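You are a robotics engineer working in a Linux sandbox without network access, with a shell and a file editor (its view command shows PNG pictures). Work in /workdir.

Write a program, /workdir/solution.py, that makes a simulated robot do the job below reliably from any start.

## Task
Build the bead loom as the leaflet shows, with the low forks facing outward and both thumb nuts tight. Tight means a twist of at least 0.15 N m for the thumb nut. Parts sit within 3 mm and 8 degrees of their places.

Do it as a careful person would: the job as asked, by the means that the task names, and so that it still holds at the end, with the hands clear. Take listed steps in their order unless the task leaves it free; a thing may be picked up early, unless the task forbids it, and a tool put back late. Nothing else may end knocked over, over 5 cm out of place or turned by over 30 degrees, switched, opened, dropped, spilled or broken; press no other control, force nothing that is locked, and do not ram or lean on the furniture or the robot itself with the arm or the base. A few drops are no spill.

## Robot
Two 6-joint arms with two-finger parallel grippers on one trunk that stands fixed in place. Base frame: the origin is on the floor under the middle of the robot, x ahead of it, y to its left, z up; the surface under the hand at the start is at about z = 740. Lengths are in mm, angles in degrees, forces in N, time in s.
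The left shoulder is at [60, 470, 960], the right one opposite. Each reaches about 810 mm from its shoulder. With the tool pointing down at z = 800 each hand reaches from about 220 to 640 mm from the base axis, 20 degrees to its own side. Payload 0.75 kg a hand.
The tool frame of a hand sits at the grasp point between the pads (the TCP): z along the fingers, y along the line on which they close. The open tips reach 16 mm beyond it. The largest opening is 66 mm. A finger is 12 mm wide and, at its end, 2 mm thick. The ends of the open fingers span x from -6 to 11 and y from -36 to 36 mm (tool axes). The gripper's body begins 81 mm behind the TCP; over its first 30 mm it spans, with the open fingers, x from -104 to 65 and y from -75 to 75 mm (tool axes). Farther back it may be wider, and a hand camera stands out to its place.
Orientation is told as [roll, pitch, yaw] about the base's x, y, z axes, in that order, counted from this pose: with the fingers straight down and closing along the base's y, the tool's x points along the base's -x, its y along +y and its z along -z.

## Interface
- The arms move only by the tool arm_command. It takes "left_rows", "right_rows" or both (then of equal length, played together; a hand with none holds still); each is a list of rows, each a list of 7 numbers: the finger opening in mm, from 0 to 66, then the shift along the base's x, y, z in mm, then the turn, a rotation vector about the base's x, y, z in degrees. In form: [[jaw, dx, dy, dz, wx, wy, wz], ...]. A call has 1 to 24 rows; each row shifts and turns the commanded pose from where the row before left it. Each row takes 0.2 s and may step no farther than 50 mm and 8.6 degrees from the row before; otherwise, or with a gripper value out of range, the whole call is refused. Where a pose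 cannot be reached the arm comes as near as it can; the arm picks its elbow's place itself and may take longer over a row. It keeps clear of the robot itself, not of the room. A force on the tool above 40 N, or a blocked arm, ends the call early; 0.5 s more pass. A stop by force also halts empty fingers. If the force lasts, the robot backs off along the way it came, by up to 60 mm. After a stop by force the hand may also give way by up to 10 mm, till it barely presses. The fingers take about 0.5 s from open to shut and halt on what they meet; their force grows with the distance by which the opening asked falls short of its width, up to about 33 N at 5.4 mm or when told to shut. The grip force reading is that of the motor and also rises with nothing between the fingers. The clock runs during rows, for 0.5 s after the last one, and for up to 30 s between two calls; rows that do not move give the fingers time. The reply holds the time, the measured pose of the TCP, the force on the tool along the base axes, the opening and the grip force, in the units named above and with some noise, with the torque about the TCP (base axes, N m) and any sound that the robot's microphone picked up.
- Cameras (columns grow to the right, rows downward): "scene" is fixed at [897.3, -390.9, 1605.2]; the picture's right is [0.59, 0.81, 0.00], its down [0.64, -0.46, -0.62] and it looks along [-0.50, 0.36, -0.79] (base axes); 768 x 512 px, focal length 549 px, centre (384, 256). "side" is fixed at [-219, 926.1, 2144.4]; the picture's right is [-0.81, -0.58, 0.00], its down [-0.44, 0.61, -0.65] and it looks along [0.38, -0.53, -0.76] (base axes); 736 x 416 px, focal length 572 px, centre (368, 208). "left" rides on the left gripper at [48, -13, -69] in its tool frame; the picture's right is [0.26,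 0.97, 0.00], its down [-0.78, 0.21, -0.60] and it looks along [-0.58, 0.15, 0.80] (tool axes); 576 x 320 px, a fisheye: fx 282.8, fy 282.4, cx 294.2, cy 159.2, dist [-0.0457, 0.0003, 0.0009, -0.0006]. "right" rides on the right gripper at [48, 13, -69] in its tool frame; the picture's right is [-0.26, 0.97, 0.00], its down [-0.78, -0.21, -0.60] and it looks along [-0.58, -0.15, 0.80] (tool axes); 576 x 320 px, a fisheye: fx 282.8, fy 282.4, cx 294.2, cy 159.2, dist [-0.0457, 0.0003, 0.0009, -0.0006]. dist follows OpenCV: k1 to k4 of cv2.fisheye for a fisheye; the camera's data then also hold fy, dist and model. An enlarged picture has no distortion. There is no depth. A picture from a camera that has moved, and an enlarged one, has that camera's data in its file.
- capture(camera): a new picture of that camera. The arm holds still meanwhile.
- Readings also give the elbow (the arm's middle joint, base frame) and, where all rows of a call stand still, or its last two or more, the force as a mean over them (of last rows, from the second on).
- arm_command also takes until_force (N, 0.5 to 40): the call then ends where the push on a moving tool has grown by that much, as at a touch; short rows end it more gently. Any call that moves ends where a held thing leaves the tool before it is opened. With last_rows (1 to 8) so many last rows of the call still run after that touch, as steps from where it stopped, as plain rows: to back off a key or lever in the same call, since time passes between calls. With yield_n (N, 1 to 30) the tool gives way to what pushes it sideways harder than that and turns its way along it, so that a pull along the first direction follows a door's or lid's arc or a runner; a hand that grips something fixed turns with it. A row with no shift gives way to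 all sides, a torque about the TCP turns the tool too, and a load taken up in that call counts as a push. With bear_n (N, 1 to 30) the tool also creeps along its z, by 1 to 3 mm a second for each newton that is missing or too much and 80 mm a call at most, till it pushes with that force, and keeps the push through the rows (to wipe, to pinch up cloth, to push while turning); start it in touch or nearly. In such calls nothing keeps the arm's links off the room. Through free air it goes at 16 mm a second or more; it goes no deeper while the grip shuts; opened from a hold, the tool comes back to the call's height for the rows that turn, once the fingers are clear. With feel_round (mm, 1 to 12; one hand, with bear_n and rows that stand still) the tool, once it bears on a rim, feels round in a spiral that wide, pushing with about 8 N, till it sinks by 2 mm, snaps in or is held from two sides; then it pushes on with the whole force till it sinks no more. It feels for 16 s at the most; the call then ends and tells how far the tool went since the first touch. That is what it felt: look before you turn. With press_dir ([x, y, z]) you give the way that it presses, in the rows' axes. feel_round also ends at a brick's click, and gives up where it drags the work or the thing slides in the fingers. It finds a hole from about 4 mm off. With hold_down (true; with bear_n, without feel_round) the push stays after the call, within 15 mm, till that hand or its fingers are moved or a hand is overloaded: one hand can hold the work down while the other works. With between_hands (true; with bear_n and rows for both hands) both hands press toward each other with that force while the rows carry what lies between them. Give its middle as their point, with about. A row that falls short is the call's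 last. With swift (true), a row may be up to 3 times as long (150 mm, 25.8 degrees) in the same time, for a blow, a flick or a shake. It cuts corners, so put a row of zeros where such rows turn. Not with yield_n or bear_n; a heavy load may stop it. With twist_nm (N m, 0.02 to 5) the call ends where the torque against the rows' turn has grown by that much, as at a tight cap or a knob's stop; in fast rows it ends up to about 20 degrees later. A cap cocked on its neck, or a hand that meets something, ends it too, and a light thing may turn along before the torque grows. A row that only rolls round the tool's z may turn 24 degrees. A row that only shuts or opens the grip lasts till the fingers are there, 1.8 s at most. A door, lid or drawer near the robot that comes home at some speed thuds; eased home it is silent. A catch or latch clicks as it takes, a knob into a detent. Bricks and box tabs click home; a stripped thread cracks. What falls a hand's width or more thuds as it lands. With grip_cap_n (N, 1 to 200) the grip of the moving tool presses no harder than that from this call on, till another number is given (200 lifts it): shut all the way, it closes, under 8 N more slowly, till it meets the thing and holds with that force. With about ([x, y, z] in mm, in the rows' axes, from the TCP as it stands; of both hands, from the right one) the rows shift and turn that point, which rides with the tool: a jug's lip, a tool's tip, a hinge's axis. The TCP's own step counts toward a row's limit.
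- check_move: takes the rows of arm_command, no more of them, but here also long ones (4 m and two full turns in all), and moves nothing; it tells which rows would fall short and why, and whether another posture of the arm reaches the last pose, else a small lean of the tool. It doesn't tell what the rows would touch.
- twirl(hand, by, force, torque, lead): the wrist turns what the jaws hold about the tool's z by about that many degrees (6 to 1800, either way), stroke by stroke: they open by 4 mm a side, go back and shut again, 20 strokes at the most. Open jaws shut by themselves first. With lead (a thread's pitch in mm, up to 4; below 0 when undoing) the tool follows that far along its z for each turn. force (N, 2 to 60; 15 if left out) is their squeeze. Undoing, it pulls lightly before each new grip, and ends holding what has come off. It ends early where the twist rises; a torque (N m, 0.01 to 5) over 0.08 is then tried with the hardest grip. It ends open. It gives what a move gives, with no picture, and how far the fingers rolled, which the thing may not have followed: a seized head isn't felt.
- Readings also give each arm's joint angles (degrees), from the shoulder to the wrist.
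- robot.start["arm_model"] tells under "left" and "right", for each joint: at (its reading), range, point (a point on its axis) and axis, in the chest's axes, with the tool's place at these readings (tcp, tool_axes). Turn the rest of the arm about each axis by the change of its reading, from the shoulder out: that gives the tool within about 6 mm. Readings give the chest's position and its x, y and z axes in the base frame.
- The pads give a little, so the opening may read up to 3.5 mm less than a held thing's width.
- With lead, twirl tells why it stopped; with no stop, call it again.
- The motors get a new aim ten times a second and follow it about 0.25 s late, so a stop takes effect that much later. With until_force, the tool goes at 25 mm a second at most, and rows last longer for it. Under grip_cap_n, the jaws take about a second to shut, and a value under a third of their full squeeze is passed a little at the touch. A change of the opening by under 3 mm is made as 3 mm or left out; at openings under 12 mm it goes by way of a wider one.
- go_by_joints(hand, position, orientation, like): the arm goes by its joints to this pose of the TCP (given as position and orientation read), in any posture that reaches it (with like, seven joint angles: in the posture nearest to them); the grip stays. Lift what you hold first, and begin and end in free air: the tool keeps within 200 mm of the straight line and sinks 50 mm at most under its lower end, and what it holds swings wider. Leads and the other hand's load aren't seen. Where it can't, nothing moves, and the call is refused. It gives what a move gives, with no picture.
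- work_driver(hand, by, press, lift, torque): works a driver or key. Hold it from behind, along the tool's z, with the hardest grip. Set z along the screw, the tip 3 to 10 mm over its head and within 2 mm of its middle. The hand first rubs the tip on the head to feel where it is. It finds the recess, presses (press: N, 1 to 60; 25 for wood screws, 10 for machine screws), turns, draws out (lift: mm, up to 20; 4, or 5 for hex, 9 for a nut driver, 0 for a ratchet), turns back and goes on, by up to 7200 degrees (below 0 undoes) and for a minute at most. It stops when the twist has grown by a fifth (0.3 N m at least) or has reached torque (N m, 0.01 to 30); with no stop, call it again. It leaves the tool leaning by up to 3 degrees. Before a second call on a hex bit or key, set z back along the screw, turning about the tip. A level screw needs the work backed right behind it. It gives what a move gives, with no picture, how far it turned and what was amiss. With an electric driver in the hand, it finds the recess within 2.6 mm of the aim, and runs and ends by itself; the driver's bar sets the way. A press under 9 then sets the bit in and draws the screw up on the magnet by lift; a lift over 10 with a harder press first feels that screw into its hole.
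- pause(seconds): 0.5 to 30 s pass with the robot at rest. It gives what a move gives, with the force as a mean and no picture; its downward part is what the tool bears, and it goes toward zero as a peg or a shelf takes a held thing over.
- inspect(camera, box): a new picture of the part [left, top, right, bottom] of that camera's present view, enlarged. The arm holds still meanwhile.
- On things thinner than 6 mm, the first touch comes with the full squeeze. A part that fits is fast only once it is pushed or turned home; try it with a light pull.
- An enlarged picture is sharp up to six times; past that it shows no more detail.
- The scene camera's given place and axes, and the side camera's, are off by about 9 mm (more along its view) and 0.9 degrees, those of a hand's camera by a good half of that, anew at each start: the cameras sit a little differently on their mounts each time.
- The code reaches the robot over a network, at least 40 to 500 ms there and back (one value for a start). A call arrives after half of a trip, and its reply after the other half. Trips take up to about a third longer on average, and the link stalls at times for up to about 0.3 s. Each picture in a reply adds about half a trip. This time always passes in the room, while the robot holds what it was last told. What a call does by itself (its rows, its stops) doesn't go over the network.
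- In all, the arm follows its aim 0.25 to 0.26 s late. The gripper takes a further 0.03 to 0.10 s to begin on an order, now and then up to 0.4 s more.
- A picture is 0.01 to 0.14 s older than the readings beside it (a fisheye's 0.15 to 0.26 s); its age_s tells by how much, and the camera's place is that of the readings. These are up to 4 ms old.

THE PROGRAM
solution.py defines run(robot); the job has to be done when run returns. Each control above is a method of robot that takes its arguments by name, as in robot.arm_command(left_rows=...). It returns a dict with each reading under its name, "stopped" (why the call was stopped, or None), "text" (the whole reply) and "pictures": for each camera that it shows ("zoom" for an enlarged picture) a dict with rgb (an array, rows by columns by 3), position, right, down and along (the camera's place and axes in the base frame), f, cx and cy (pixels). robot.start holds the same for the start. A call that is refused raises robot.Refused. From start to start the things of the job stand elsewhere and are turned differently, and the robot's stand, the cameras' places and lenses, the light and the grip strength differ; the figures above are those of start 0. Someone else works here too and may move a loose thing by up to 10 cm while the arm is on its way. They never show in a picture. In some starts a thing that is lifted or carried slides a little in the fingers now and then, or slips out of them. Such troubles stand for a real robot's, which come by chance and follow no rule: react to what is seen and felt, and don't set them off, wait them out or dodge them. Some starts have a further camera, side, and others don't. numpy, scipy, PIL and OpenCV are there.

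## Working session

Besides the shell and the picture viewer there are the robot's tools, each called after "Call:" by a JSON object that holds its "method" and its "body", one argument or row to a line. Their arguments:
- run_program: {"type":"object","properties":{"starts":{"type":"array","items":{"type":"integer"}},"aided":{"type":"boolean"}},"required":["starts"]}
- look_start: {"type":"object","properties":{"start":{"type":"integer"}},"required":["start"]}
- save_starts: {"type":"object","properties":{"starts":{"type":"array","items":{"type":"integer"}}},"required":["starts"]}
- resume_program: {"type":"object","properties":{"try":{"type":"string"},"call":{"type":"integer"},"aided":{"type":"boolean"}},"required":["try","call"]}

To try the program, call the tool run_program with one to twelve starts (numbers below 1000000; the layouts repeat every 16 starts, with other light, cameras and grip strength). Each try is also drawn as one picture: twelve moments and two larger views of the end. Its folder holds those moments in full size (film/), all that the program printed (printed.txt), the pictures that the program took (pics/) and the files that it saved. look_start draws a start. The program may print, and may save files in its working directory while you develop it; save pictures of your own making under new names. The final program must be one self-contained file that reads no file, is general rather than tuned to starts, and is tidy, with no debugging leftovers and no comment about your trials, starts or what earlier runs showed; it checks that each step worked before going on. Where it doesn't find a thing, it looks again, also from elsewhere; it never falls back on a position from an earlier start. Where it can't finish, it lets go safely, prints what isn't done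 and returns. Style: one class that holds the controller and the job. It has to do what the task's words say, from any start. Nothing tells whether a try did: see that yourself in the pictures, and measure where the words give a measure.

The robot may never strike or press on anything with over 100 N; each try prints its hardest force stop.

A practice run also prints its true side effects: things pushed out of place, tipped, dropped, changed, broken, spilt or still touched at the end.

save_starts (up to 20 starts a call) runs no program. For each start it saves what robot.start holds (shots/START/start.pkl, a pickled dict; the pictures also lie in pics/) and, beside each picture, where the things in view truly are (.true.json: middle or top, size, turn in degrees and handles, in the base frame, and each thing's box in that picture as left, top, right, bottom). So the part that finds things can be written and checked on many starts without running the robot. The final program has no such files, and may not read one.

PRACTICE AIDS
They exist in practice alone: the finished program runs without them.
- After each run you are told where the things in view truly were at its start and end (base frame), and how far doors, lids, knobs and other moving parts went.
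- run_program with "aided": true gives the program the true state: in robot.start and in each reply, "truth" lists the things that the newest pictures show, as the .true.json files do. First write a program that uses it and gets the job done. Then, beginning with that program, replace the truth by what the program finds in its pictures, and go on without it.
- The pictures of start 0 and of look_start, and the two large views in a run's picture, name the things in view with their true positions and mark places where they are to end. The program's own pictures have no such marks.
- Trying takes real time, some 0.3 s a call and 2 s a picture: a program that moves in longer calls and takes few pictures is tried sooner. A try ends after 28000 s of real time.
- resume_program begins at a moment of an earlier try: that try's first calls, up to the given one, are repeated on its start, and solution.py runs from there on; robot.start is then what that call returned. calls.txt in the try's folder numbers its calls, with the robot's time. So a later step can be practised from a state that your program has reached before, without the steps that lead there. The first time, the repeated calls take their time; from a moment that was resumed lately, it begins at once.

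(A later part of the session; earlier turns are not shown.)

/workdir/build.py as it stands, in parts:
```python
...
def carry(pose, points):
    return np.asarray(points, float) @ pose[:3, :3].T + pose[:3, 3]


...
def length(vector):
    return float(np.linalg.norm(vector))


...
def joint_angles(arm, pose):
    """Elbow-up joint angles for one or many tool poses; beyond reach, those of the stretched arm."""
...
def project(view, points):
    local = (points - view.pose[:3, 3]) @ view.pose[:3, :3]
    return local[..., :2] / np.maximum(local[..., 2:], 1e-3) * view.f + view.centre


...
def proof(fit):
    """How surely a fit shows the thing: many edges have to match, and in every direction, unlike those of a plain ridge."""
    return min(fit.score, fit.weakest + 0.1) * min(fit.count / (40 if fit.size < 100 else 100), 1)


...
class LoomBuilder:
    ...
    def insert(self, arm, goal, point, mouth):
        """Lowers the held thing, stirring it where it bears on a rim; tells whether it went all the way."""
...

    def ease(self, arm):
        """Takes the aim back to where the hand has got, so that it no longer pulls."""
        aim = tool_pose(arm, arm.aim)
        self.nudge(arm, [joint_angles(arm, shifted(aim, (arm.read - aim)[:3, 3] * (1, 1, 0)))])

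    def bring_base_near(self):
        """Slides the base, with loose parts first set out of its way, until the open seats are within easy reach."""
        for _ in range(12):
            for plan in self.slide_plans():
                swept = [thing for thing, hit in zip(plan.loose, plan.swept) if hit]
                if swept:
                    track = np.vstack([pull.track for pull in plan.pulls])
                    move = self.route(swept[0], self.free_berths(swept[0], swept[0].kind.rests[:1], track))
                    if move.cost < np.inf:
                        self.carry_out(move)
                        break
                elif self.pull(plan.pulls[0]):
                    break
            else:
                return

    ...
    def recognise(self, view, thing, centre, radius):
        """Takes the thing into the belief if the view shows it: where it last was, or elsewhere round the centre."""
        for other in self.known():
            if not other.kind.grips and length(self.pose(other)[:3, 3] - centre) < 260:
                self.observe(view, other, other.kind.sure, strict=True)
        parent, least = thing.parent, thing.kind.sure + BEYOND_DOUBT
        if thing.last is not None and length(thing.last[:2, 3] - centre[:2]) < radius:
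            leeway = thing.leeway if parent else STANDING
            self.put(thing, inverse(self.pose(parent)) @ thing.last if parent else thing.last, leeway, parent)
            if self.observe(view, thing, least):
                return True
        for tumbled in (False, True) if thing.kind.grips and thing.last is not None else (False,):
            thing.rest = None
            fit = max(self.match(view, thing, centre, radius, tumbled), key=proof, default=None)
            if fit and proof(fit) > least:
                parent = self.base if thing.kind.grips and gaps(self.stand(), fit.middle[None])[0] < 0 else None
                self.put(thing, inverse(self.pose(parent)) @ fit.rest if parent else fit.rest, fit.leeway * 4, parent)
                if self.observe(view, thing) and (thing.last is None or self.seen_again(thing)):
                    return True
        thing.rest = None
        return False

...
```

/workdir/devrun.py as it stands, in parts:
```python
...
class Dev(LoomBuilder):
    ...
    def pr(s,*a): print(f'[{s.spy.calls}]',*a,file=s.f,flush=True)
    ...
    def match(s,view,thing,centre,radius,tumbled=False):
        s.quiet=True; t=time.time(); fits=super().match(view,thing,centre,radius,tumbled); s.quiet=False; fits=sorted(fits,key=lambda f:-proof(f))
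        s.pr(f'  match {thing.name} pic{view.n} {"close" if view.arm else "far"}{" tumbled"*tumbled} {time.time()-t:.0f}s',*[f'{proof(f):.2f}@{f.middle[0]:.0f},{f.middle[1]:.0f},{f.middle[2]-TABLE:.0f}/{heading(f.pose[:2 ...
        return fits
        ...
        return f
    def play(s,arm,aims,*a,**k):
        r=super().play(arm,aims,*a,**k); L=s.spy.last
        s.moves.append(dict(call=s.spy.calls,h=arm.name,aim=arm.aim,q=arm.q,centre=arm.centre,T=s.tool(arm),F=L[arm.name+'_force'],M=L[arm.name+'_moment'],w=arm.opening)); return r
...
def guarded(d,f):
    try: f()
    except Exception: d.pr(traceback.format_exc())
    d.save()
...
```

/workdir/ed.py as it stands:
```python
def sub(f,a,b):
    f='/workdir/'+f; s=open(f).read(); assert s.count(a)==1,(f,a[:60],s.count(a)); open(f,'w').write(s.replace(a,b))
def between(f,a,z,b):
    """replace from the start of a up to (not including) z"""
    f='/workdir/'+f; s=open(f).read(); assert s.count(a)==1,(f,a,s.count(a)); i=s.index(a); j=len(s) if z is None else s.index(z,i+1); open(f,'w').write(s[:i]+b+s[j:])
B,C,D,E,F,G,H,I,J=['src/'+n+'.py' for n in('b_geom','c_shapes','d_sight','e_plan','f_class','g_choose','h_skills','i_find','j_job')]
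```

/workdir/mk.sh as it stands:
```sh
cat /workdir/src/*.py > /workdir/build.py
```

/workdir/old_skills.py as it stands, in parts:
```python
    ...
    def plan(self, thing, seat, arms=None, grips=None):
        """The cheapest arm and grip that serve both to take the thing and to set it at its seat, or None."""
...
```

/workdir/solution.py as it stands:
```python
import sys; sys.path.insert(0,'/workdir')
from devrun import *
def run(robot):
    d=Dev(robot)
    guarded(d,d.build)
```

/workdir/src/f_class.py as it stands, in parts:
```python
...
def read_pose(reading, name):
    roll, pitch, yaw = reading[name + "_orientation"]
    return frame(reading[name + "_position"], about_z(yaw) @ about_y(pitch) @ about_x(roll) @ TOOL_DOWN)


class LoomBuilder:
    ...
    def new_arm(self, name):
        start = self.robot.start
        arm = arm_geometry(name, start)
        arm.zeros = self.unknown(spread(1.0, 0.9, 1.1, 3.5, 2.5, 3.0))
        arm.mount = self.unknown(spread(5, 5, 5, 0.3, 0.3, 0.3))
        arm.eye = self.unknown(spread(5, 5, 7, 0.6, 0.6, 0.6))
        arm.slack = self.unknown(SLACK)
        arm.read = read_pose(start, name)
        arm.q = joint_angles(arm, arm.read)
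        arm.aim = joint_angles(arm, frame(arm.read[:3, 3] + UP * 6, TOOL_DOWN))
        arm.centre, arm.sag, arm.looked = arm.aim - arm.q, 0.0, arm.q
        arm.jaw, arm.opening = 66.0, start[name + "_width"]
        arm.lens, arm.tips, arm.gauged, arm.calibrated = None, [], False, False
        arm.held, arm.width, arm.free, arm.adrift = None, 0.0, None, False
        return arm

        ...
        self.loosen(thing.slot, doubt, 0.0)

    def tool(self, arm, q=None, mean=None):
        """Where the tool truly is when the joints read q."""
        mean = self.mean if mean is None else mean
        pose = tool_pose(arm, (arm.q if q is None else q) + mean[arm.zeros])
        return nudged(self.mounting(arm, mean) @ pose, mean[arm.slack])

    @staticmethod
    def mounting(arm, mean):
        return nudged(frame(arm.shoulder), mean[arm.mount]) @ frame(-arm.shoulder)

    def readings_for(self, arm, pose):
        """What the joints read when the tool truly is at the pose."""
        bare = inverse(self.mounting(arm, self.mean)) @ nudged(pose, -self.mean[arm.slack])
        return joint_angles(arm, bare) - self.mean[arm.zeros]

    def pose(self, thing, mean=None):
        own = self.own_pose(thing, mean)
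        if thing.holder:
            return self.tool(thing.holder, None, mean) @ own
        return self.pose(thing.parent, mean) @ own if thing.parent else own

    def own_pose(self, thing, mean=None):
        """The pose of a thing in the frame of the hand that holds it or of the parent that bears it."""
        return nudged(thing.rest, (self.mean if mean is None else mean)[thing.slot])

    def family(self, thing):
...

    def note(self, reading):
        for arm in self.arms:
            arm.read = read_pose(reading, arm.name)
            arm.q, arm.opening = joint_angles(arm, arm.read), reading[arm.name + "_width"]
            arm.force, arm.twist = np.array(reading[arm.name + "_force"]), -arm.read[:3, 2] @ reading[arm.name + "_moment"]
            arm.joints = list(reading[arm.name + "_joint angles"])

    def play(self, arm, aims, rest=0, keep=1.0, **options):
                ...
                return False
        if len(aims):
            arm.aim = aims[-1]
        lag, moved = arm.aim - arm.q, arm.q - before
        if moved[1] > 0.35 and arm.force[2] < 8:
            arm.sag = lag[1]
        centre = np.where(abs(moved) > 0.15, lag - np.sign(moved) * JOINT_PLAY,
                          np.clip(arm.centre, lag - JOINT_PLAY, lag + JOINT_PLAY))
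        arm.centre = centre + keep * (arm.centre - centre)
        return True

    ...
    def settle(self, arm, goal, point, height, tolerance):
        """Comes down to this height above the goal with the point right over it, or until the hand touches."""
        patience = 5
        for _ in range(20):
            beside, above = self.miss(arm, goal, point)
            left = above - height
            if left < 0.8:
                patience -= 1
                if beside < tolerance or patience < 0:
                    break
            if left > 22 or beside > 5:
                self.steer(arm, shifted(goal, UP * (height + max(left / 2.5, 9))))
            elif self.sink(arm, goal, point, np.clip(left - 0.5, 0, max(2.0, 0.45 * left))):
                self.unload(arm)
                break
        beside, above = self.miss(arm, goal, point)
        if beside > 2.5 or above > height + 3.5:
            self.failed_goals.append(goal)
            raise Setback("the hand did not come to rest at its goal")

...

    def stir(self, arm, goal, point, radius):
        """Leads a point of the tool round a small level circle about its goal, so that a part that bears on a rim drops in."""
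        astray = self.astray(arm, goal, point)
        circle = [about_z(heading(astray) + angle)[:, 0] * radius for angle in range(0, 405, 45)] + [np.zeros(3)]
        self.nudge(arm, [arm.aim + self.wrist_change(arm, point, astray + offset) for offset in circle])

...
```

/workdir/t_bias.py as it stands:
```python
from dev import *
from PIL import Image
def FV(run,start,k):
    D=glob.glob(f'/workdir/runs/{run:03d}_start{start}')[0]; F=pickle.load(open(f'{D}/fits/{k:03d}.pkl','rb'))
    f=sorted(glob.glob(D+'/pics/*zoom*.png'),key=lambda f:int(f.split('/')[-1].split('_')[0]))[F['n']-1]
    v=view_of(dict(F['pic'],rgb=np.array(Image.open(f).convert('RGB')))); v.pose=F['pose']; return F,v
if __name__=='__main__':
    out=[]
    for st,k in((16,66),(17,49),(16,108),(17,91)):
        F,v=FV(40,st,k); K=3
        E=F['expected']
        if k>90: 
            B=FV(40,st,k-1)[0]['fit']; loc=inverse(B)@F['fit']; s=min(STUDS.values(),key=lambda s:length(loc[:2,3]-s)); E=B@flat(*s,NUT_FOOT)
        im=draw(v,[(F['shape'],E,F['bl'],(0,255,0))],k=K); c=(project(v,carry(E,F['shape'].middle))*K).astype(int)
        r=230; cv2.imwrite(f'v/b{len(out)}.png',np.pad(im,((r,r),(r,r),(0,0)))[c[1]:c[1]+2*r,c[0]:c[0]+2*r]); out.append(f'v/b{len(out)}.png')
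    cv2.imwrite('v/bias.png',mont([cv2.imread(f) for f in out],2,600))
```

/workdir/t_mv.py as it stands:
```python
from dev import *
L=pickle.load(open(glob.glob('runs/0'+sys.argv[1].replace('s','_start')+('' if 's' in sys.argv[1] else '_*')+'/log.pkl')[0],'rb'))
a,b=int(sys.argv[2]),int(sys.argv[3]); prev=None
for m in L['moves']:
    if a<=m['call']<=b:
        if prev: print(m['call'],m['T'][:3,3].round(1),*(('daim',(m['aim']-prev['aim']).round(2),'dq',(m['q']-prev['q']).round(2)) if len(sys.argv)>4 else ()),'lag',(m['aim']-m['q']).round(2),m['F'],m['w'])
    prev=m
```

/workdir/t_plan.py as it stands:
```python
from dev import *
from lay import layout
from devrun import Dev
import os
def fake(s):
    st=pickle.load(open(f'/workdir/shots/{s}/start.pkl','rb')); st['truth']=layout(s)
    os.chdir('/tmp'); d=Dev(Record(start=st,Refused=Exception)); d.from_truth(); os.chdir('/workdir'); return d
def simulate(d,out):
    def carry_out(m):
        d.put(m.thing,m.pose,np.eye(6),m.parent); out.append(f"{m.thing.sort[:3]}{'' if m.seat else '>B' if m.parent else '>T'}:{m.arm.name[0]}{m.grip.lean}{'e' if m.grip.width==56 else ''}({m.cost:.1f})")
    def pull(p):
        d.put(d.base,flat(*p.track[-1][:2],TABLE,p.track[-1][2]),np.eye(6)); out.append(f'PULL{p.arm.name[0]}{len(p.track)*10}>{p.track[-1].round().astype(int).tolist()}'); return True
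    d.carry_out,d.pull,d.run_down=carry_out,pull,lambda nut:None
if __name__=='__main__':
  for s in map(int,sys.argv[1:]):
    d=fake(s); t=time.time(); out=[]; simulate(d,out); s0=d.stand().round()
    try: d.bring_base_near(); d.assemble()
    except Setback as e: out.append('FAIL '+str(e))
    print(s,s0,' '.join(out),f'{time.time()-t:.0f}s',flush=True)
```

```bash
cd /workdir; grep -A14 "REPORT Setback" runs/043_start20/log.txt | cut -c1-170 | grep "match\|RECOG\|MOVE"; python3 t_mv.py 43s28 189 196 | cut -c1-150;  grep -A14 "REPORT Setback" runs/043_start28/log.txt | cut -c1-170 | grep "match\|RECOG\|MOVE\|nut"; python3 t_mv.py 43s30 64 71 | cut -c1-150; grep -A14 "REPORT Setback" runs/043_start30/log.txt | cut -c1-170 | grep "match\|RECOG\|MOVE\|nut"
```

```text
[135]   match teal spool pic30 close 2s 0.82@626,67,18/0/t0 0.40@622,71,17/70/t90 0.36@622,71,17/80/t90
[138] RECOG teal spool True [624. 136. 758.] 130
[138] MOVE teal spool [625.  68. 740.] left lean -36 w 33 cost 4.8 to seat [-68. -62.  20.]
189 [ 363.5 -279.6  780.1] lag [-0.26  0.44  0.45 -0.35 -1.37  0.92] [1.0, 2.6, 2.7] 39.8
190 [ 363.6 -279.5  769.6] lag [-0.27  0.26  0.49 -0.26 -1.4   1.05] [1.0, 1.6, 2.4] 39.8
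191 [ 364.2 -280.1  764.6] lag [-0.18  0.23  0.47 -0.   -1.42  0.7 ] [1.4, 1.2, 3.8] 39.8
192 [ 363.6 -278.7  761.5] lag [-0.2   0.15  0.45 -0.2  -1.33  0.62] [-0.3, 0.9, 3.2] 39.8
193 [ 363.3 -279.   758.8] lag [-0.21  0.09  0.34 -0.12 -1.23  0.46] [-0.7, 0.9, 3.3] 39.8
194 [ 363.8 -279.   757.8] lag [-0.2   0.03  0.12 -0.06 -0.54  0.49] [3.3, 2.0, 1.2] 0.0
195 [ 363.6 -279.   757.6] lag [-0.21 -0.01  0.15 -0.07 -0.63  0.5 ] [0.8, 0.6, 2.2] 40.0
196 [ 362.5 -279.8  757.2] lag [ 0.01 -0.08  0.16 -0.08 -0.67  0.73] [2.4, 1.5, 1.2] 40.0
[195] REPORT Setback: the grip on the thumb nut missed.
[202]   fit60 pic34 thumb nut score 0.11 proof 0.11 n 49 sur 1.7 [-1.  -5.9 -0.  -0.  -0.  -0. ]
[202]   match thumb nut pic34 close 1s 0.90@279,-274,8/1/t0 0.89@279,-273,4/174/t180 0.36@468,-370,12/-0/t90 0.30@467,-370,12/5/t90
[202]   fit61 pic34 thumb nut score 0.89 proof 0.89 n 63 sur 0.4 [-0.1 -0.  -0.3  0.1  0.1  0.2]
[205]   fit62 pic35 thumb nut score 0.91 proof 0.91 n 40 sur 1.2 [-0.7 -0.5 -0.6 -0.   0.1 11.3]
[205] RECOG thumb nut True [ 362. -280.  748.] 130
[205] MOVE thumb nut [ 279. -274.  740.] right lean 0 w 24 cost 4.1 to base [70. 35. 20.]
[208]   fit63 pic36 thumb nut score 0.92 proof 0.92 n 60 sur 0.8 [ 0.4  0.3 -0.3 -0.  -0.   2.1]
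[221]   fit65 pic37 thumb nut(held) score 0.79 proof 0.79 n 78 sur 1.6 [-0.2 -0.8  1.6 -1.8 -0.7  0. ]
[223]   fit67 pic38 thumb nut(held) score 0.82 proof 0.82 n 77 sur 0.3 [ 0.1  0.1 -0.   0.1 -0.4 -0. ]
64 [395.3 -82.6 779.1] lag [-0.15  0.08  0.09 -0.11 -0.82  0.51] [0.3, 1.0, 2.2] 39.9
65 [396.  -81.5 770. ] lag [-0.12  0.12  0.03 -0.06 -0.67  0.26] [0.0, 0.9, 2.7] 39.9
66 [394.7 -82.1 763.5] lag [-0.12 -0.06  0.08 -0.13 -0.98  0.33] [-1.1, -1.9, 2.6] 39.9
67 [395.2 -81.7 760.6] lag [-0.1  -0.07 -0.07 -0.12 -0.79  0.25] [-2.6, -1.8, 3.4] 39.9
68 [395.  -81.8 759. ] lag [-0.11 -0.06 -0.14 -0.08 -0.88  0.12] [-3.6, -2.7, 2.9] 39.9
69 [394.9 -81.7 758.9] lag [-0.13 -0.07 -0.14 -0.08 -0.88  0.11] [-2.0, -2.5, 2.2] 0.0
70 [394.8 -81.6 758.8] lag [-0.09 -0.07 -0.16 -0.2  -0.86  0.2 ] [-1.4, -2.1, 1.9] 39.9
71 [393.8 -82.9 756.2] lag [ 0.07 -0.81  0.77 -0.2  -1.04  0.37] [6.2, 7.0, 3.1] 40.1
[70] REPORT Setback: the grip on the thumb nut missed.
[77]   fit41 pic22 thumb nut score 0.11 proof 0.11 n 48 sur 2.2 [ 7.6  0.1 -0.  -0.  -0.   0. ]
[77]   match thumb nut pic22 close 1s 0.87@369,-130,8/0/t0 0.85@371,-130,4/-179/t180 0.44@277,26,12/163/t90 0.34@279,22,9/2/t0
[77]   fit42 pic22 thumb nut score 0.87 proof 0.87 n 49 sur 0.4 [-0.  -0.  -0.3 -0.1  0.1 -0. ]
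[80]   fit43 pic23 thumb nut score 0.87 proof 0.87 n 44 sur 1.6 [-0.5 -1.  -1.1 -0.1  0.1 -0.5]
[80] RECOG thumb nut True [394. -83. 748.] 130
[80] MOVE thumb nut [ 369. -131.  740.] right lean 0 w 24 cost 3.2 to table [ 397. -350.  740.]
[83]   fit44 pic24 thumb nut score 0.81 proof 0.81 n 61 sur 1.3 [-0.1 -0.1  1.2 -0.   0.   0. ]
[95]   fit45 pic25 thumb nut(held) score 0.72 proof 0.72 n 76 sur 0.6 [ 0.2  0.  -0.7 -0.4 -0.1  0. ]
[97]   fit46 pic26 thumb nut(held) score 0.79 proof 0.79 n 77 sur 0.4 [ 0.1 -0.1 -0.1 -0.3 -0.1  0. ]
[110]   fit47 pic27 thumb nut score 0.75 proof 0.75 n 62 sur 1.0 [-0.6 -0.1  0.9 -0.   0.1 -0. ]
```

```bash
cd /workdir; python3 - <<'EOF'
from t_bias import *
out=[]
for st,k in((28,61),(28,62),(30,43),(28,65),(30,42),(28,63)):
    F,v=FV(43,st,k); D=f'runs/043_start{st}'
    f=sorted(glob.glob(D+'/pics/*zoom*.png'),key=lambda f:int(f.split('/')[-1].split('_')[0]))[F['n']-1]
    im=cv2.imread(f); c=project(v,carry(F['fit'],F['shape'].middle)).astype(int); r=45
    out.append(cv2.resize(np.pad(im,((r,r),(r,r),(0,0)))[c[1]:c[1]+2*r,c[0]:c[0]+2*r],(330,330),interpolation=cv2.INTER_CUBIC))
cv2.imwrite('v/nuts.png',np.vstack([np.hstack(out[:3]),np.hstack(out[3:])]))
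EOF
```

```text
(no output)
```

View /workdir/v/nuts.png

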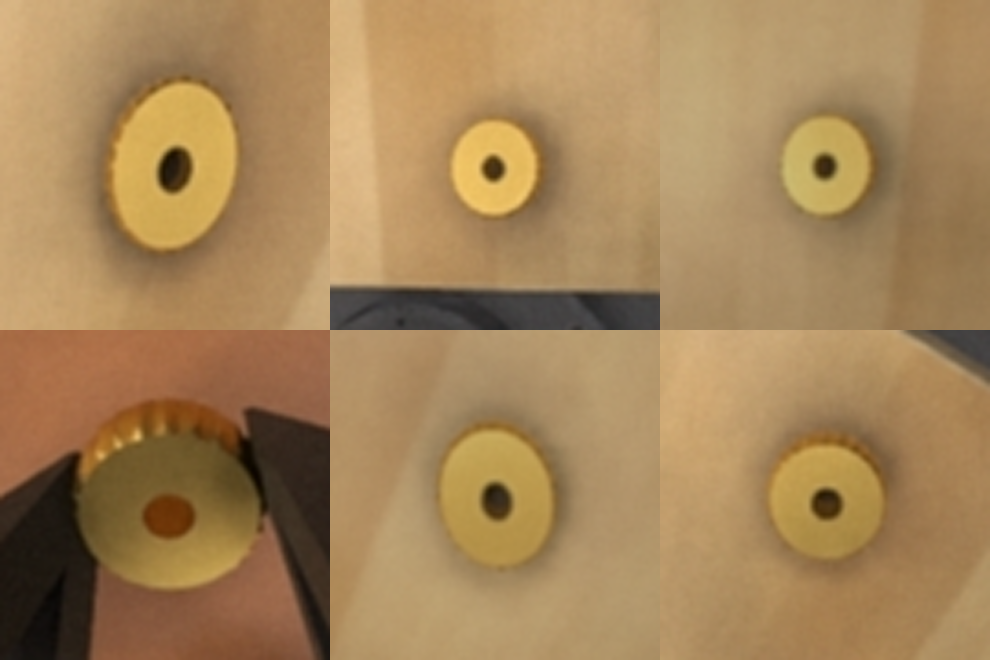

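```bash
cd /workdir; grep -h "REPORT Setback\|REPORT Refused" runs/04[0-3]_*/log.txt | sed 's/^\[[0-9]*\] //' | sort | uniq -c; grep -l "left the\|slid" runs/0[23]*/log.txt runs/04*/log.txt | head; grep -h "(held)" runs/04[1-3]_*/log.txt | python3 -c "
import sys,re,numpy as np
for l in sys.stdin:
    t=np.array(re.findall(r'\[([^\]]*)\]',l)[-1].split(),float)
    if np.linalg.norm(t[:3])>3.2 or np.linalg.norm(t[3:])>6: print(l.strip()[:140])
" | head -30; cat t_tumble.py | head -30
```

```text
      1 REPORT Refused: 66.1 is not a number from 0 to 66
      7 REPORT Setback: no grip brings the thumb nut to its place.
     15 REPORT Setback: the arm was stopped.
      1 REPORT Setback: the bar cradle has moved.
      2 REPORT Setback: the base is not seen where it should be.
      8 REPORT Setback: the grip on the thumb nut missed.
     29 REPORT Setback: the hand did not come to rest at its goal.
      3 REPORT Setback: the teal spool is not seen where it should be.
      2 REPORT Setback: the thumb nut has left the fingers.
      4 REPORT Setback: the thumb nut is not seen where it should be.
runs/023_start1/log.txt
runs/024_start1/log.txt
runs/026_start1/log.txt
runs/027_start1/log.txt
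runs/030_start9/log.txt
runs/040_start16/log.txt
runs/041_start23/log.txt
[893]   fit205 pic107 spring bar(held) score 0.61 n 104 sur 3.0 [ 0.9  0.5  3.5 -0.1  1.9 -0.6]
[716]   fit157 pic86 upright(held) score 0.72 proof 0.72 n 135 sur 2.8 [-1.3 -1.2 -0.9 -5.9  5.1  0.2]
[659]   fit147 pic78 upright(held) score 0.63 proof 0.63 n 150 sur 3.9 [ 0.2  1.8 -4.5  2.4 -0.7  2.3]
[739]   fit163 pic86 warp roller(held) score 0.63 proof 0.50 n 137 sur 5.4 [ 0.   3.4 -5.4  4.4 -1.8 -0.4]
[774]   fit171 pic90 warp roller(held) score 0.63 proof 0.52 n 129 sur 5.7 [ 0.3  1.  -6.4  4.6 -1.   1.8]
[776]   fit173 pic91 warp roller(held) score 0.76 proof 0.64 n 133 sur 6.1 [-0.8 -1.2 -3.6 -1.5  4.4 -1.5]
[703]   fit152 pic82 warp roller(held) score 0.67 proof 0.60 n 143 sur 3.2 [-0.5  0.8  1.  -2.3 -5.7 -1.5]
from t_plan import *
import copy
s=int(sys.argv[1]); rng=np.random.default_rng(s); d=fake(s); out=[]; simulate(d,out); d.bring_base_near()
for step in d.steps:
    seat=max(step,key=d.difficulty); th=d.candidates(seat)[0]; home=d.pose(th)[:3,3]
    state=[(t.rest,t.parent,t.done) for t in d.things]; others=[t for t in d.candidates(seat) if t is not th]
    for k,rest in enumerate(th.kind.rests):
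        if k==0 and th.kind.axis==2: continue
        for n in range(4):
            for _ in range(200):
                p=(home if n<3 else d.pose(d.base)[:3,3])+rng.normal(size=3)*(50,50,0); aboard=gaps(d.stand(),p[None]*1.)[0]<0
                P=flat(p[0],p[1],TABLE+PLATE*aboard,rng.uniform(0,360))@rest; pts=carry(P,th.kind.shape.edges[:,:3])
                if least_distance(pts+UP*3,d.obstacles([th]))>1.5 and d.front+10<p[0]<d.back-40: break
            d.put(th,inverse(d.pose(d.base))@P if aboard else P,np.eye(6),d.base if aboard else None)
            for t in others: t.done=True
            out.clear(); t0=time.time()
            try: d.fill(seat)
            except Setback as e: out.append('FAIL '+str(e)[:12])
            print(th.sort,k,P[:2,3].round(),'B'*int(aboard),' '.join(out),f'{time.time()-t0:.0f}s',flush=True)
            seat.thing=None
            for t,(a,b,c) in zip(d.things,state): t.rest,t.parent,t.done=a,b,c
    while any(not x.thing for x in step): d.fill(max((x for x in step if not x.thing),key=d.difficulty))
```

```bash
cd /workdir; python3 - <<'EOF'
from ed import *
sub(F,'''        arm.read = read_pose(start, name)
        arm.q = joint_angles(arm, arm.read)
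''','''        self.note_arm(arm, start)
''')
sub(F,'''        arm.jaw, arm.opening = 66.0, start[name + "_width"]
        arm.lens, arm.tips, arm.gauged, arm.calibrated = None, [], False, False
        arm.held, arm.width, arm.free, arm.adrift = None, 0.0, None, False''','''        arm.lens, arm.tips, arm.gauged, arm.calibrated = None, [], False, False
        arm.jaw, arm.held, arm.width, arm.free, arm.adrift = 66.0, None, 0.0, None, False''')
between(F,"    def note(self","    def play(",'''    @staticmethod
    def note_arm(arm, reading):
        arm.read = read_pose(reading, arm.name)
        arm.q, arm.opening = joint_angles(arm, arm.read), reading[arm.name + "_width"]
        arm.force, arm.twist = np.array(reading[arm.name + "_force"]), -arm.read[:3, 2] @ reading[arm.name + "_moment"]
        arm.joints = list(reading[arm.name + "_joint angles"])

    def note(self, reading):
        for arm in self.arms:
            self.note_arm(arm, reading)

''')
sub(I,'''            fit = max(self.match(view, thing, centre, radius, tumbled), key=proof, default=None)
''','''            fits = self.match(view, thing, centre, radius, tumbled)
            fit = max(fits, key=lambda fit: proof(fit) + 0.03 * fit.pose[2, 2], default=None)
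''')
EOF
sh mk.sh; python3 -c "import solution"; python3 t_plan.py 3 | cut -c1-100
cat > sol_drop.py <<'EOF'
import sys; sys.path.insert(0,'/workdir')
from devrun import *
class Drop(Dev):
    """lets go of some parts in mid-air"""
    def fly(s,arm,pose):
        if arm.held and s.plan.get(arm.held.sort,0)>0 and s.rng.random()<.6 and length(s.tool(arm)[:2,3]-pose[:2,3])>30:
            s.plan[arm.held.sort]-=1; u=s.rng.uniform(0,1); T=s.tool(arm); orig=s.nudge
            def nudge(arm,aims,*a,**k):
                s.nudge=orig; i=min(1,len(aims)-1); a0=aims[i-1] if i else arm.aim
                s.play(arm,aims[:i]+[a0+u*(aims[i]-a0)]); s.pr('DROP',arm.held.name,s.pose(arm.held)[:3,3].round(),'u',round(u,2))
                arm.jaw=min(66.,arm.opening+9); s.play(arm,[],2); arm.jaw=0.; s.play(arm,[],2); orig(arm,[],1)
            s.nudge=nudge
        super().fly(arm,pose)
def run(robot):
    d=Drop(robot); n=int(os.getcwd().split('start')[-1]); d.rng=np.random.default_rng(n)
    d.plan=[dict(nut=1,upright=1,bar=1),dict(spool=1,nut=1,roller=1),dict(cup=1,upright=1,roller=1)][n%3]
    guarded(d,d.build)
EOF
cp sol_drop.py solution.py; python3 -c "import solution"
```

```text
3 [378. -14.  94.] PULLr40>[368, -47, 89] spo:r-18(1.2) spo>B:l0(3.3) spo:r0(0.1) nut:r0(0.5) nut>B:
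```

Call:
{"method": "run_program", "body": {
  "starts": [29,32,33,34,37,39]
}}

```text
start 29: the program ran to its end; ended at 959 s after 593 calls; force stops 0; side effects: none; picture: runs/044_start29/film.png
truly, at the start (base frame, mm): loom base middle [476.0, 48.0, 773.0], turned -92.0 degrees; loom upright middle [607.0, 398.0, 790.0], turned -81.0 degrees; loom upright middle [536.0, 386.0, 790.0], turned -81.0 degrees; loom upright middle [622.0, 303.0, 790.0], turned -81.0 degrees; loom upright middle [551.0, 291.0, 790.0], turned -81.0 degrees; warp roller middle [513.0, -227.0, 761.0], turned -124.0 degrees; spring bar middle [485.0, -268.0, 759.0], turned -124.0 degrees; warp roller middle [457.0, -309.0, 761.0], turned -124.0 degrees; spring bar middle [429.0, -351.0, 759.0], turned -124.0 degrees; teal thread spool middle [336.0, -46.0, 758.0], turned -65.0 degrees; red thread spool middle [637.0, -65.0, 758.0], turned 32.0 degrees; bead cup middle [697.0, -306.0, 754.0], turned -109.0 degrees; thumb nut middle [310.0, 85.0, 746.0], turned 155.0 degrees; thumb nut middle [648.0, -178.0, 746.0], turned 0.0 degrees; bar cradle middle [470.0, -289.0, 751.0], turned -124.0 degrees; parts block middle [578.0, 348.0, 749.0], turned -81.0 degrees
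truly, at the end (base frame, mm): loom base middle [421.0, 68.0, 773.0], turned -112.0 degrees; loom upright middle [607.0, 398.0, 790.0], turned -81.0 degrees; loom upright middle [536.0, 386.0, 790.0], turned -81.0 degrees; loom upright middle [622.0, 303.0, 790.0], turned -81.0 degrees; loom upright middle [551.0, 291.0, 790.0], turned -81.0 degrees; warp roller middle [513.0, -227.0, 761.0], turned -124.0 degrees; spring bar middle [485.0, -268.0, 759.0], turned -124.0 degrees; warp roller middle [457.0, -309.0, 761.0], turned -124.0 degrees; spring bar middle [429.0, -351.0, 759.0], turned -124.0 degrees; teal thread spool middle [390.0, 154.0, 778.0], turned -40.0 degrees; red thread spool middle [364.0, 93.0, 778.0], turned 7.0 degrees; bead cup middle [546.0, -92.0, 754.0], turned -105.0 degrees; thumb nut middle [389.0, 154.0, 802.0], turned -127.0 degrees; thumb nut middle [364.0, 93.0, 802.0], turned 168.0 degrees; bar cradle middle [470.0, -289.0, 751.0], turned -124.0 degrees; leaflet middle [792.0, -18.0, 873.0], turned -92.0 degrees
Setback: the bead cup has left the fingers.

start 32: the program ran to its end; ended at 982 s after 631 calls; force stops 0; side effects: none; picture: runs/044_start32/film.png
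truly, at the start (base frame, mm): loom base middle [461.0, -3.0, 773.0], turned 83.0 degrees; loom upright middle [520.0, 392.0, 790.0], turned -61.0 degrees; loom upright middle [457.0, 357.0, 790.0], turned -61.0 degrees; loom upright middle [566.0, 308.0, 790.0], turned -61.0 degrees; loom upright middle [503.0, 273.0, 790.0], turned -61.0 degrees; warp roller middle [518.0, -223.0, 761.0], turned -90.0 degrees; spring bar middle [518.0, -273.0, 759.0], turned -90.0 degrees; warp roller middle [518.0, -323.0, 761.0], turned -90.0 degrees; spring bar middle [518.0, -373.0, 759.0], turned -90.0 degrees; teal thread spool middle [373.0, 280.0, 758.0], turned 102.0 degrees; red thread spool middle [341.0, -236.0, 758.0], turned 41.0 degrees; bead cup middle [347.0, -462.0, 754.0], turned -54.0 degrees; thumb nut middle [357.0, 335.0, 746.0], turned 87.0 degrees; thumb nut middle [309.0, -163.0, 746.0], turned -71.0 degrees; parts block middle [509.0, 336.0, 749.0], turned -61.0 degrees; bar cradle middle [518.0, -299.0, 751.0], turned -90.0 degrees
truly, at the end (base frame, mm): loom base middle [377.0, 116.0, 773.0], turned 96.0 degrees; loom upright middle [520.0, 392.0, 790.0], turned -61.0 degrees; loom upright middle [457.0, 357.0, 790.0], turned -61.0 degrees; loom upright middle [566.0, 308.0, 790.0], turned -61.0 degrees; loom upright middle [503.0, 273.0, 790.0], turned -61.0 degrees; warp roller middle [518.0, -223.0, 761.0], turned -90.0 degrees; spring bar middle [518.0, -273.0, 759.0], turned -90.0 degrees; warp roller middle [518.0, -323.0, 761.0], turned -90.0 degrees; spring bar middle [518.0, -373.0, 759.0], turned -90.0 degrees; teal thread spool middle [446.0, 55.0, 778.0], turned 63.0 degrees; red thread spool middle [439.0, 120.0, 778.0], turned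 47.0 degrees; bead cup middle [435.0, -195.0, 754.0], turned -91.0 degrees; thumb nut middle [446.0, 55.0, 802.0], turned -160.0 degrees; thumb nut middle [439.0, 120.0, 802.0], turned 21.0 degrees; bar cradle middle [518.0, -299.0, 751.0], turned -90.0 degrees; leaflet middle [756.0, 28.0, 873.0], turned -88.0 degrees
Setback: the bead cup has left the fingers.

start 33: the program ran to its end; ended at 398 s after 232 calls; force stops 0; side effects: none; picture: runs/044_start33/film.png
truly, at the start (base frame, mm): loom base middle [465.0, 56.0, 773.0], turned 71.0 degrees; loom upright middle [485.0, 403.0, 790.0], turned -113.0 degrees; loom upright middle [419.0, 431.0, 790.0], turned -113.0 degrees; loom upright middle [448.0, 315.0, 790.0], turned -113.0 degrees; loom upright middle [381.0, 342.0, 790.0], turned -113.0 degrees; warp roller middle [511.0, -214.0, 761.0], turned -86.0 degrees; spring bar middle [514.0, -264.0, 759.0], turned -86.0 degrees; warp roller middle [517.0, -314.0, 761.0], turned -86.0 degrees; spring bar middle [521.0, -364.0, 759.0], turned -86.0 degrees; teal thread spool middle [276.0, 166.0, 758.0], turned -124.0 degrees; red thread spool middle [307.0, -426.0, 758.0], turned -23.0 degrees; bead cup middle [366.0, -365.0, 754.0], turned 90.0 degrees; thumb nut middle [300.0, 396.0, 746.0], turned -93.0 degrees; thumb nut middle [303.0, -209.0, 746.0], turned 19.0 degrees; parts block middle [435.0, 376.0, 749.0], turned -113.0 degrees; bar cradle middle [516.0, -290.0, 751.0], turned -86.0 degrees
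truly, at the end (base frame, mm): loom base middle [375.0, -26.0, 773.0], turned 73.0 degrees; loom upright middle [485.0, 403.0, 790.0], turned -113.0 degrees; loom upright middle [419.0, 431.0, 790.0], turned -113.0 degrees; loom upright middle [448.0, 315.0, 790.0], turned -113.0 degrees; loom upright middle [381.0, 342.0, 790.0], turned -113.0 degrees; warp roller middle [511.0, -214.0, 761.0], turned -86.0 degrees; spring bar middle [514.0, -264.0, 759.0], turned -86.0 degrees; warp roller middle [517.0, -314.0, 761.0], turned -86.0 degrees; spring bar middle [521.0, -364.0, 759.0], turned -86.0 degrees; teal thread spool middle [414.0, -109.0, 778.0], turned -153.0 degrees; red thread spool middle [434.0, -46.0, 778.0], turned 139.0 degrees; bead cup middle [366.0, -365.0, 754.0], turned 90.0 degrees; thumb nut middle [300.0, 396.0, 746.0], turned -93.0 degrees; thumb nut middle [370.0, -91.0, 766.0], turned 45.0 degrees; bar cradle middle [516.0, -290.0, 751.0], turned -86.0 degrees; leaflet middle [751.0, 0.0, 873.0], turned -90.0 degrees
Setback: the thumb nut has left the fingers.

start 34: the program ran to its end; ended at 300 s after 126 calls; force stops 0; side effects: none; picture: runs/044_start34/film.png
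truly, at the start (base frame, mm): loom base middle [483.0, -105.0, 773.0], turned 44.0 degrees; loom upright middle [528.0, 244.0, 790.0], turned -83.0 degrees; loom upright middle [457.0, 236.0, 790.0], turned -83.0 degrees; loom upright middle [540.0, 149.0, 790.0], turned -83.0 degrees; loom upright middle [468.0, 140.0, 790.0], turned -83.0 degrees; warp roller middle [573.0, -349.0, 761.0], turned -90.0 degrees; spring bar middle [573.0, -400.0, 759.0], turned -90.0 degrees; warp roller middle [573.0, -449.0, 761.0], turned -90.0 degrees; spring bar middle [573.0, -500.0, 759.0], turned -90.0 degrees; teal thread spool middle [667.0, 148.0, 758.0], turned -88.0 degrees; red thread spool middle [424.0, -327.0, 758.0], turned -112.0 degrees; bead cup middle [420.0, -487.0, 754.0], turned 89.0 degrees; thumb nut middle [616.0, 293.0, 746.0], turned 67.0 degrees; thumb nut middle [436.0, -382.0, 746.0], turned 129.0 degrees; grooved sorting board middle [670.0, 865.0, 746.0], turned -90.0 degrees
truly, at the end (base frame, mm): loom base middle [389.0, -93.0, 773.0], turned 79.0 degrees; loom upright middle [528.0, 244.0, 790.0], turned -83.0 degrees; loom upright middle [457.0, 236.0, 790.0], turned -83.0 degrees; loom upright middle [540.0, 149.0, 790.0], turned -83.0 degrees; loom upright middle [468.0, 140.0, 790.0], turned -83.0 degrees; warp roller middle [573.0, -349.0, 761.0], turned -90.0 degrees; spring bar middle [573.0, -400.0, 759.0], turned -90.0 degrees; warp roller middle [573.0, -449.0, 761.0], turned -90.0 degrees; spring bar middle [573.0, -500.0, 759.0], turned -90.0 degrees; teal thread spool middle [667.0, 148.0, 758.0], turned -88.0 degrees; red thread spool middle [455.0, -133.0, 778.0], turned -82.0 degrees; bead cup middle [420.0, -487.0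, 754.0], turned 89.0 degrees; thumb nut middle [616.0, 293.0, 746.0], turned 67.0 degrees; thumb nut middle [436.0, -382.0, 746.0], turned 129.0 degrees; leaflet middle [787.0, -177.0, 873.0], turned -93.0 degrees; bar cradle middle [573.0, -425.0, 751.0], turned -90.0 degrees
Setback: the red spool has left the fingers.

start 37: the program ran to its end; ended at 411 s after 222 calls; force stops 1, the hardest at 53 N; side effects: none; picture: runs/044_start37/film.png
truly, at the start (base frame, mm): loom base middle [514.0, -53.0, 773.0], turned -104.0 degrees; loom upright middle [647.0, 315.0, 790.0], turned -92.0 degrees; loom upright middle [576.0, 318.0, 790.0], turned -92.0 degrees; loom upright middle [643.0, 219.0, 790.0], turned -92.0 degrees; loom upright middle [571.0, 223.0, 790.0], turned -92.0 degrees; warp roller middle [564.0, -296.0, 761.0], turned -96.0 degrees; spring bar middle [558.0, -346.0, 759.0], turned -96.0 degrees; warp roller middle [553.0, -396.0, 761.0], turned -96.0 degrees; spring bar middle [547.0, -446.0, 759.0], turned -96.0 degrees; teal thread spool middle [307.0, 24.0, 758.0], turned 90.0 degrees; red thread spool middle [305.0, -122.0, 758.0], turned -143.0 degrees; bead cup middle [373.0, -320.0, 754.0], turned -97.0 degrees; thumb nut middle [295.0, 299.0, 746.0], turned -31.0 degrees; thumb nut middle [303.0, -343.0, 746.0], turned 24.0 degrees
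truly, at the end (base frame, mm): loom base middle [426.0, -46.0, 773.0], turned -74.0 degrees; loom upright middle [647.0, 315.0, 790.0], turned -92.0 degrees; loom upright middle [576.0, 318.0, 790.0], turned -92.0 degrees; loom upright middle [643.0, 219.0, 790.0], turned -92.0 degrees; loom upright middle [571.0, 223.0, 790.0], turned -92.0 degrees; warp roller middle [564.0, -296.0, 761.0], turned -96.0 degrees; spring bar middle [558.0, -346.0, 759.0], turned -96.0 degrees; warp roller middle [553.0, -396.0, 761.0], turned -96.0 degrees; spring bar middle [547.0, -446.0, 759.0], turned -96.0 degrees; teal thread spool middle [348.0, 2.0, 778.0], turned 94.0 degrees; red thread spool middle [351.0, -76.0, 778.0], turned -152.0 degrees; bead cup middle [373.0, -320.0, 754.0], turned -97.0 degrees; thumb nut middle [295.0, 299.0, 746.0], turned -31.0 degrees; thumb nut middle [303.0, -343.0, 746.0], turned 24.0 degrees; bar cradle middle [556.0, -372.0, 751.0], turned -96.0 degrees; parts block middle [610.0, 273.0, 749.0], turned -92.0 degrees
Setback: the arm was stopped.
Setback: the teal spool is not seen where it should be.
Setback: the red spool has left the fingers.

start 39: the program ran to its end; ended at 505 s after 275 calls; force stops 0; side effects: none; picture: runs/044_start39/film.png
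truly, at the start (base frame, mm): loom base middle [561.0, -33.0, 773.0], turned -98.0 degrees; loom upright middle [594.0, 304.0, 790.0], turned -83.0 degrees; loom upright middle [522.0, 296.0, 790.0], turned -83.0 degrees; loom upright middle [605.0, 209.0, 790.0], turned -83.0 degrees; loom upright middle [534.0, 200.0, 790.0], turned -83.0 degrees; warp roller middle [585.0, -282.0, 761.0], turned -77.0 degrees; spring bar middle [597.0, -331.0, 759.0], turned -77.0 degrees; warp roller middle [608.0, -379.0, 761.0], turned -77.0 degrees; spring bar middle [620.0, -428.0, 759.0], turned -77.0 degrees; teal thread spool middle [674.0, 333.0, 758.0], turned 118.0 degrees; red thread spool middle [395.0, -80.0, 758.0], turned 54.0 degrees; bead cup middle [346.0, -368.0, 754.0], turned -105.0 degrees; thumb nut middle [348.0, 177.0, 746.0], turned 60.0 degrees; thumb nut middle [564.0, -515.0, 746.0], turned 177.0 degrees; bar cradle middle [603.0, -356.0, 751.0], turned -77.0 degrees
truly, at the end (base frame, mm): loom base middle [383.0, -66.0, 773.0], turned -88.0 degrees; loom upright middle [594.0, 304.0, 790.0], turned -83.0 degrees; loom upright middle [522.0, 296.0, 790.0], turned -83.0 degrees; loom upright middle [605.0, 209.0, 790.0], turned -83.0 degrees; loom upright middle [534.0, 200.0, 790.0], turned -83.0 degrees; warp roller middle [585.0, -282.0, 761.0], turned -77.0 degrees; spring bar middle [597.0, -331.0, 759.0], turned -77.0 degrees; warp roller middle [608.0, -379.0, 761.0], turned -77.0 degrees; spring bar middle [620.0, -428.0, 759.0], turned -77.0 degrees; teal thread spool middle [319.0, -2.0, 778.0], turned 38.0 degrees; red thread spool middle [321.0, -66.0, 778.0], turned 75.0 degrees; bead cup middle [346.0, -368.0, 754.0], turned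 -105.0 degrees; thumb nut middle [348.0, 177.0, 746.0], turned 60.0 degrees; thumb nut middle [496.0, -234.0, 746.0], turned -76.0 degrees; bar cradle middle [603.0, -356.0, 751.0], turned -77.0 degrees; leaflet middle [858.0, -53.0, 873.0], turned -85.0 degrees
Setback: the thumb nut has left the fingers.
```

```bash
cd /workdir; grep -h "Error" runs/044_*/log.txt | cut -c1-150; grep "PULL\|pulled\|MOVE\|REPORT\|!!\|DROP\|RECOG" runs/044_start37/log.txt | cut -c1-170 | tail -14
```

```text
_pickle.PicklingError: Can't pickle <class '<run_path>.Drop'>: import of module '<run_path>' failed
_pickle.PicklingError: Can't pickle <class '<run_path>.Drop'>: import of module '<run_path>' failed
_pickle.PicklingError: Can't pickle <class '<run_path>.Drop'>: import of module '<run_path>' failed
_pickle.PicklingError: Can't pickle <class '<run_path>.Drop'>: import of module '<run_path>' failed
_pickle.PicklingError: Can't pickle <class '<run_path>.Drop'>: import of module '<run_path>' failed
_pickle.PicklingError: Can't pickle <class '<run_path>.Drop'>: import of module '<run_path>' failed
[63] RECOG bead cup True [ 374. -321.  755.] 55
[63] MOVE teal spool [309.  24. 740.] left lean 0 w 33 cost 3.2 to table [308. 175. 740.]
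[95] PULL left [-122.  -20.   20.] [ 515.5  -52.2 -103.9] -> [417.2 -42.2 -74.6]
[135]   pulled [426.3 -45.1 -74.2]
[135] MOVE teal spool [308. 175. 740.] left lean 0 w 33 cost 0.2 to seat [-68. -62.  20.]
[141]   !! arm_command stopped in row 1 (left hand): the force on the tool passed its limit at 53 N (the readings are from after the stop); the commanded pose is now the 
[142] REPORT Setback: the arm was stopped.
[147] MOVE teal spool [308. 175. 740.] left lean 0 w 33 cost 0.2 to seat [-68. -62.  20.]
[150] REPORT Setback: the teal spool is not seen where it should be.
[160] RECOG teal spool True [308. 175. 758.] 130
[160] MOVE teal spool [354. 185. 740.] left lean 0 w 33 cost 0.2 to seat [-68. -62.  20.]
[202] MOVE red spool [ 305. -121.  740.] right lean 0 w 33 cost 0.1 to seat [ -2. -62.  20.]
[219] DROP red spool [350. -75. 834.] u 0.7
[222] REPORT Setback: the red spool has left the fingers.
```

```bash
cd /workdir; python3 t_mv.py 44s37 135 147 | cut -c1-150; sed -n '/^\[135\] MOVE/,/^\[147\] MOVE/p' runs/044_start37/log.txt | cut -c1-330; sed -n 138,143p runs/044_start37/calls.txt | cut -c1-400
```

```text
136 [312.1 172.9 840.6] lag [-0.07 -1.8   0.5  -0.22 -0.31  0.84] [5.1, -6.9, -1.8] 65.7
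137 [308.4 174.7 836.4] lag [ 0.6  -0.55 -0.43 -0.39 -0.53  0.66] [-3.6, 5.6, 0.4] 65.7
139 [311.7 171.8 792.7] lag [ 0.59  0.12  0.39 -0.18 -0.67  0.39] [0.5, 1.9, 9.4] 49.0
140 [312.1 171.9 791.9] lag [ 0.61  2.12  0.51  0.31 -2.06 -0.41] [-7.2, 10.2, 34.5] 49.3
142 [313.1 170.6 792.1] lag [ 0.11  1.43  0.03  0.76 -1.48 -0.95] [-4.9, 5.6, 28.2] 49.0
143 [313.3 170.6 792.1] lag [-0.2   1.36  0.18  0.62 -1.53 -1.06] [-6.4, 7.3, 30.0] 49.0
144 [312.9 170.4 792.7] lag [-0.27  1.45  0.16  0.62 -1.62 -1.13] [-1.3, 1.5, 0.4] 63.5
145 [313.7 169.4 792.6] lag [-0.03 -0.03 -0.32 -0.09 -0.9   0.03] [-5.8, 5.8, 10.3] 63.9
146 [311.2 172.5 877.5] lag [ 0.16 -1.51 -0.97  0.02  0.17  0.11] [-0.2, 0.0, -4.6] 63.5
[135] MOVE teal spool [308. 175. 740.] left lean 0 w 33 cost 0.2 to seat [-68. -62.  20.]
[138]   fit46 pic30 teal spool score 0.74 proof 0.74 n 102 sur 0.9 [-0.1 -0.4 -0.1 -0.1 -0.1  0. ]
[141]   !! arm_command stopped in row 1 (left hand): the force on the tool passed its limit at 53 N (the readings are from after the stop); the commanded pose is now the measured one ['stopped in row 1 (left hand): the force on the tool passed its limit at 53 N (the readings are from after the stop); the commanded pose is now th
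[142]   settle 0 [ 4.2  24.15] rot [-1.3 -0.7  0.3] 3 calls
[142] REPORT Setback: the arm was stopped.
[147] MOVE teal spool [308. 175. 740.] left lean 0 w 33 cost 0.2 to seat [-68. -62.  20.]
138 307.6 s inspect
139 308.9 s arm_command
140 309.8 s arm_command
141 310.8 s arm_command
142 311.7 s go_by_joints
143 312.6 s arm_command
```

```bash
cd /workdir; python3 - <<'EOF'
from ed import *
sub(F,"            if left > 22 or beside > 5:","            if (left > 22 or beside > 5) and arm.force[2] < 8:")
sub(F,"np.clip(left - 0.5, 0, max(2.0, 0.45 * left))):","np.clip(left - 0.5, 0, np.clip(0.45 * left, 2, 10))):")
sub(F,"        arm.centre = centre + keep * (arm.centre - centre)\n","        if arm.force[2] < 12:\n            arm.centre = centre + keep * (arm.centre - centre)\n")
between(H,"    def ease(self","    def bring_base_near","")
sub(F,"    def stir(self",'''    def ease(self, arm):
        """Takes the aim back to where the hand has got, so that it no longer pulls or presses."""
        self.nudge(arm, [arm.q + arm.centre])

    def stir(self''')
EOF
sed -i 's/s.nudge=orig; i=min/del s.nudge; i=min/' sol_drop.py; sh mk.sh; cp sol_drop.py solution.py; python3 -c "import solution"
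```

```text
(no output)
```

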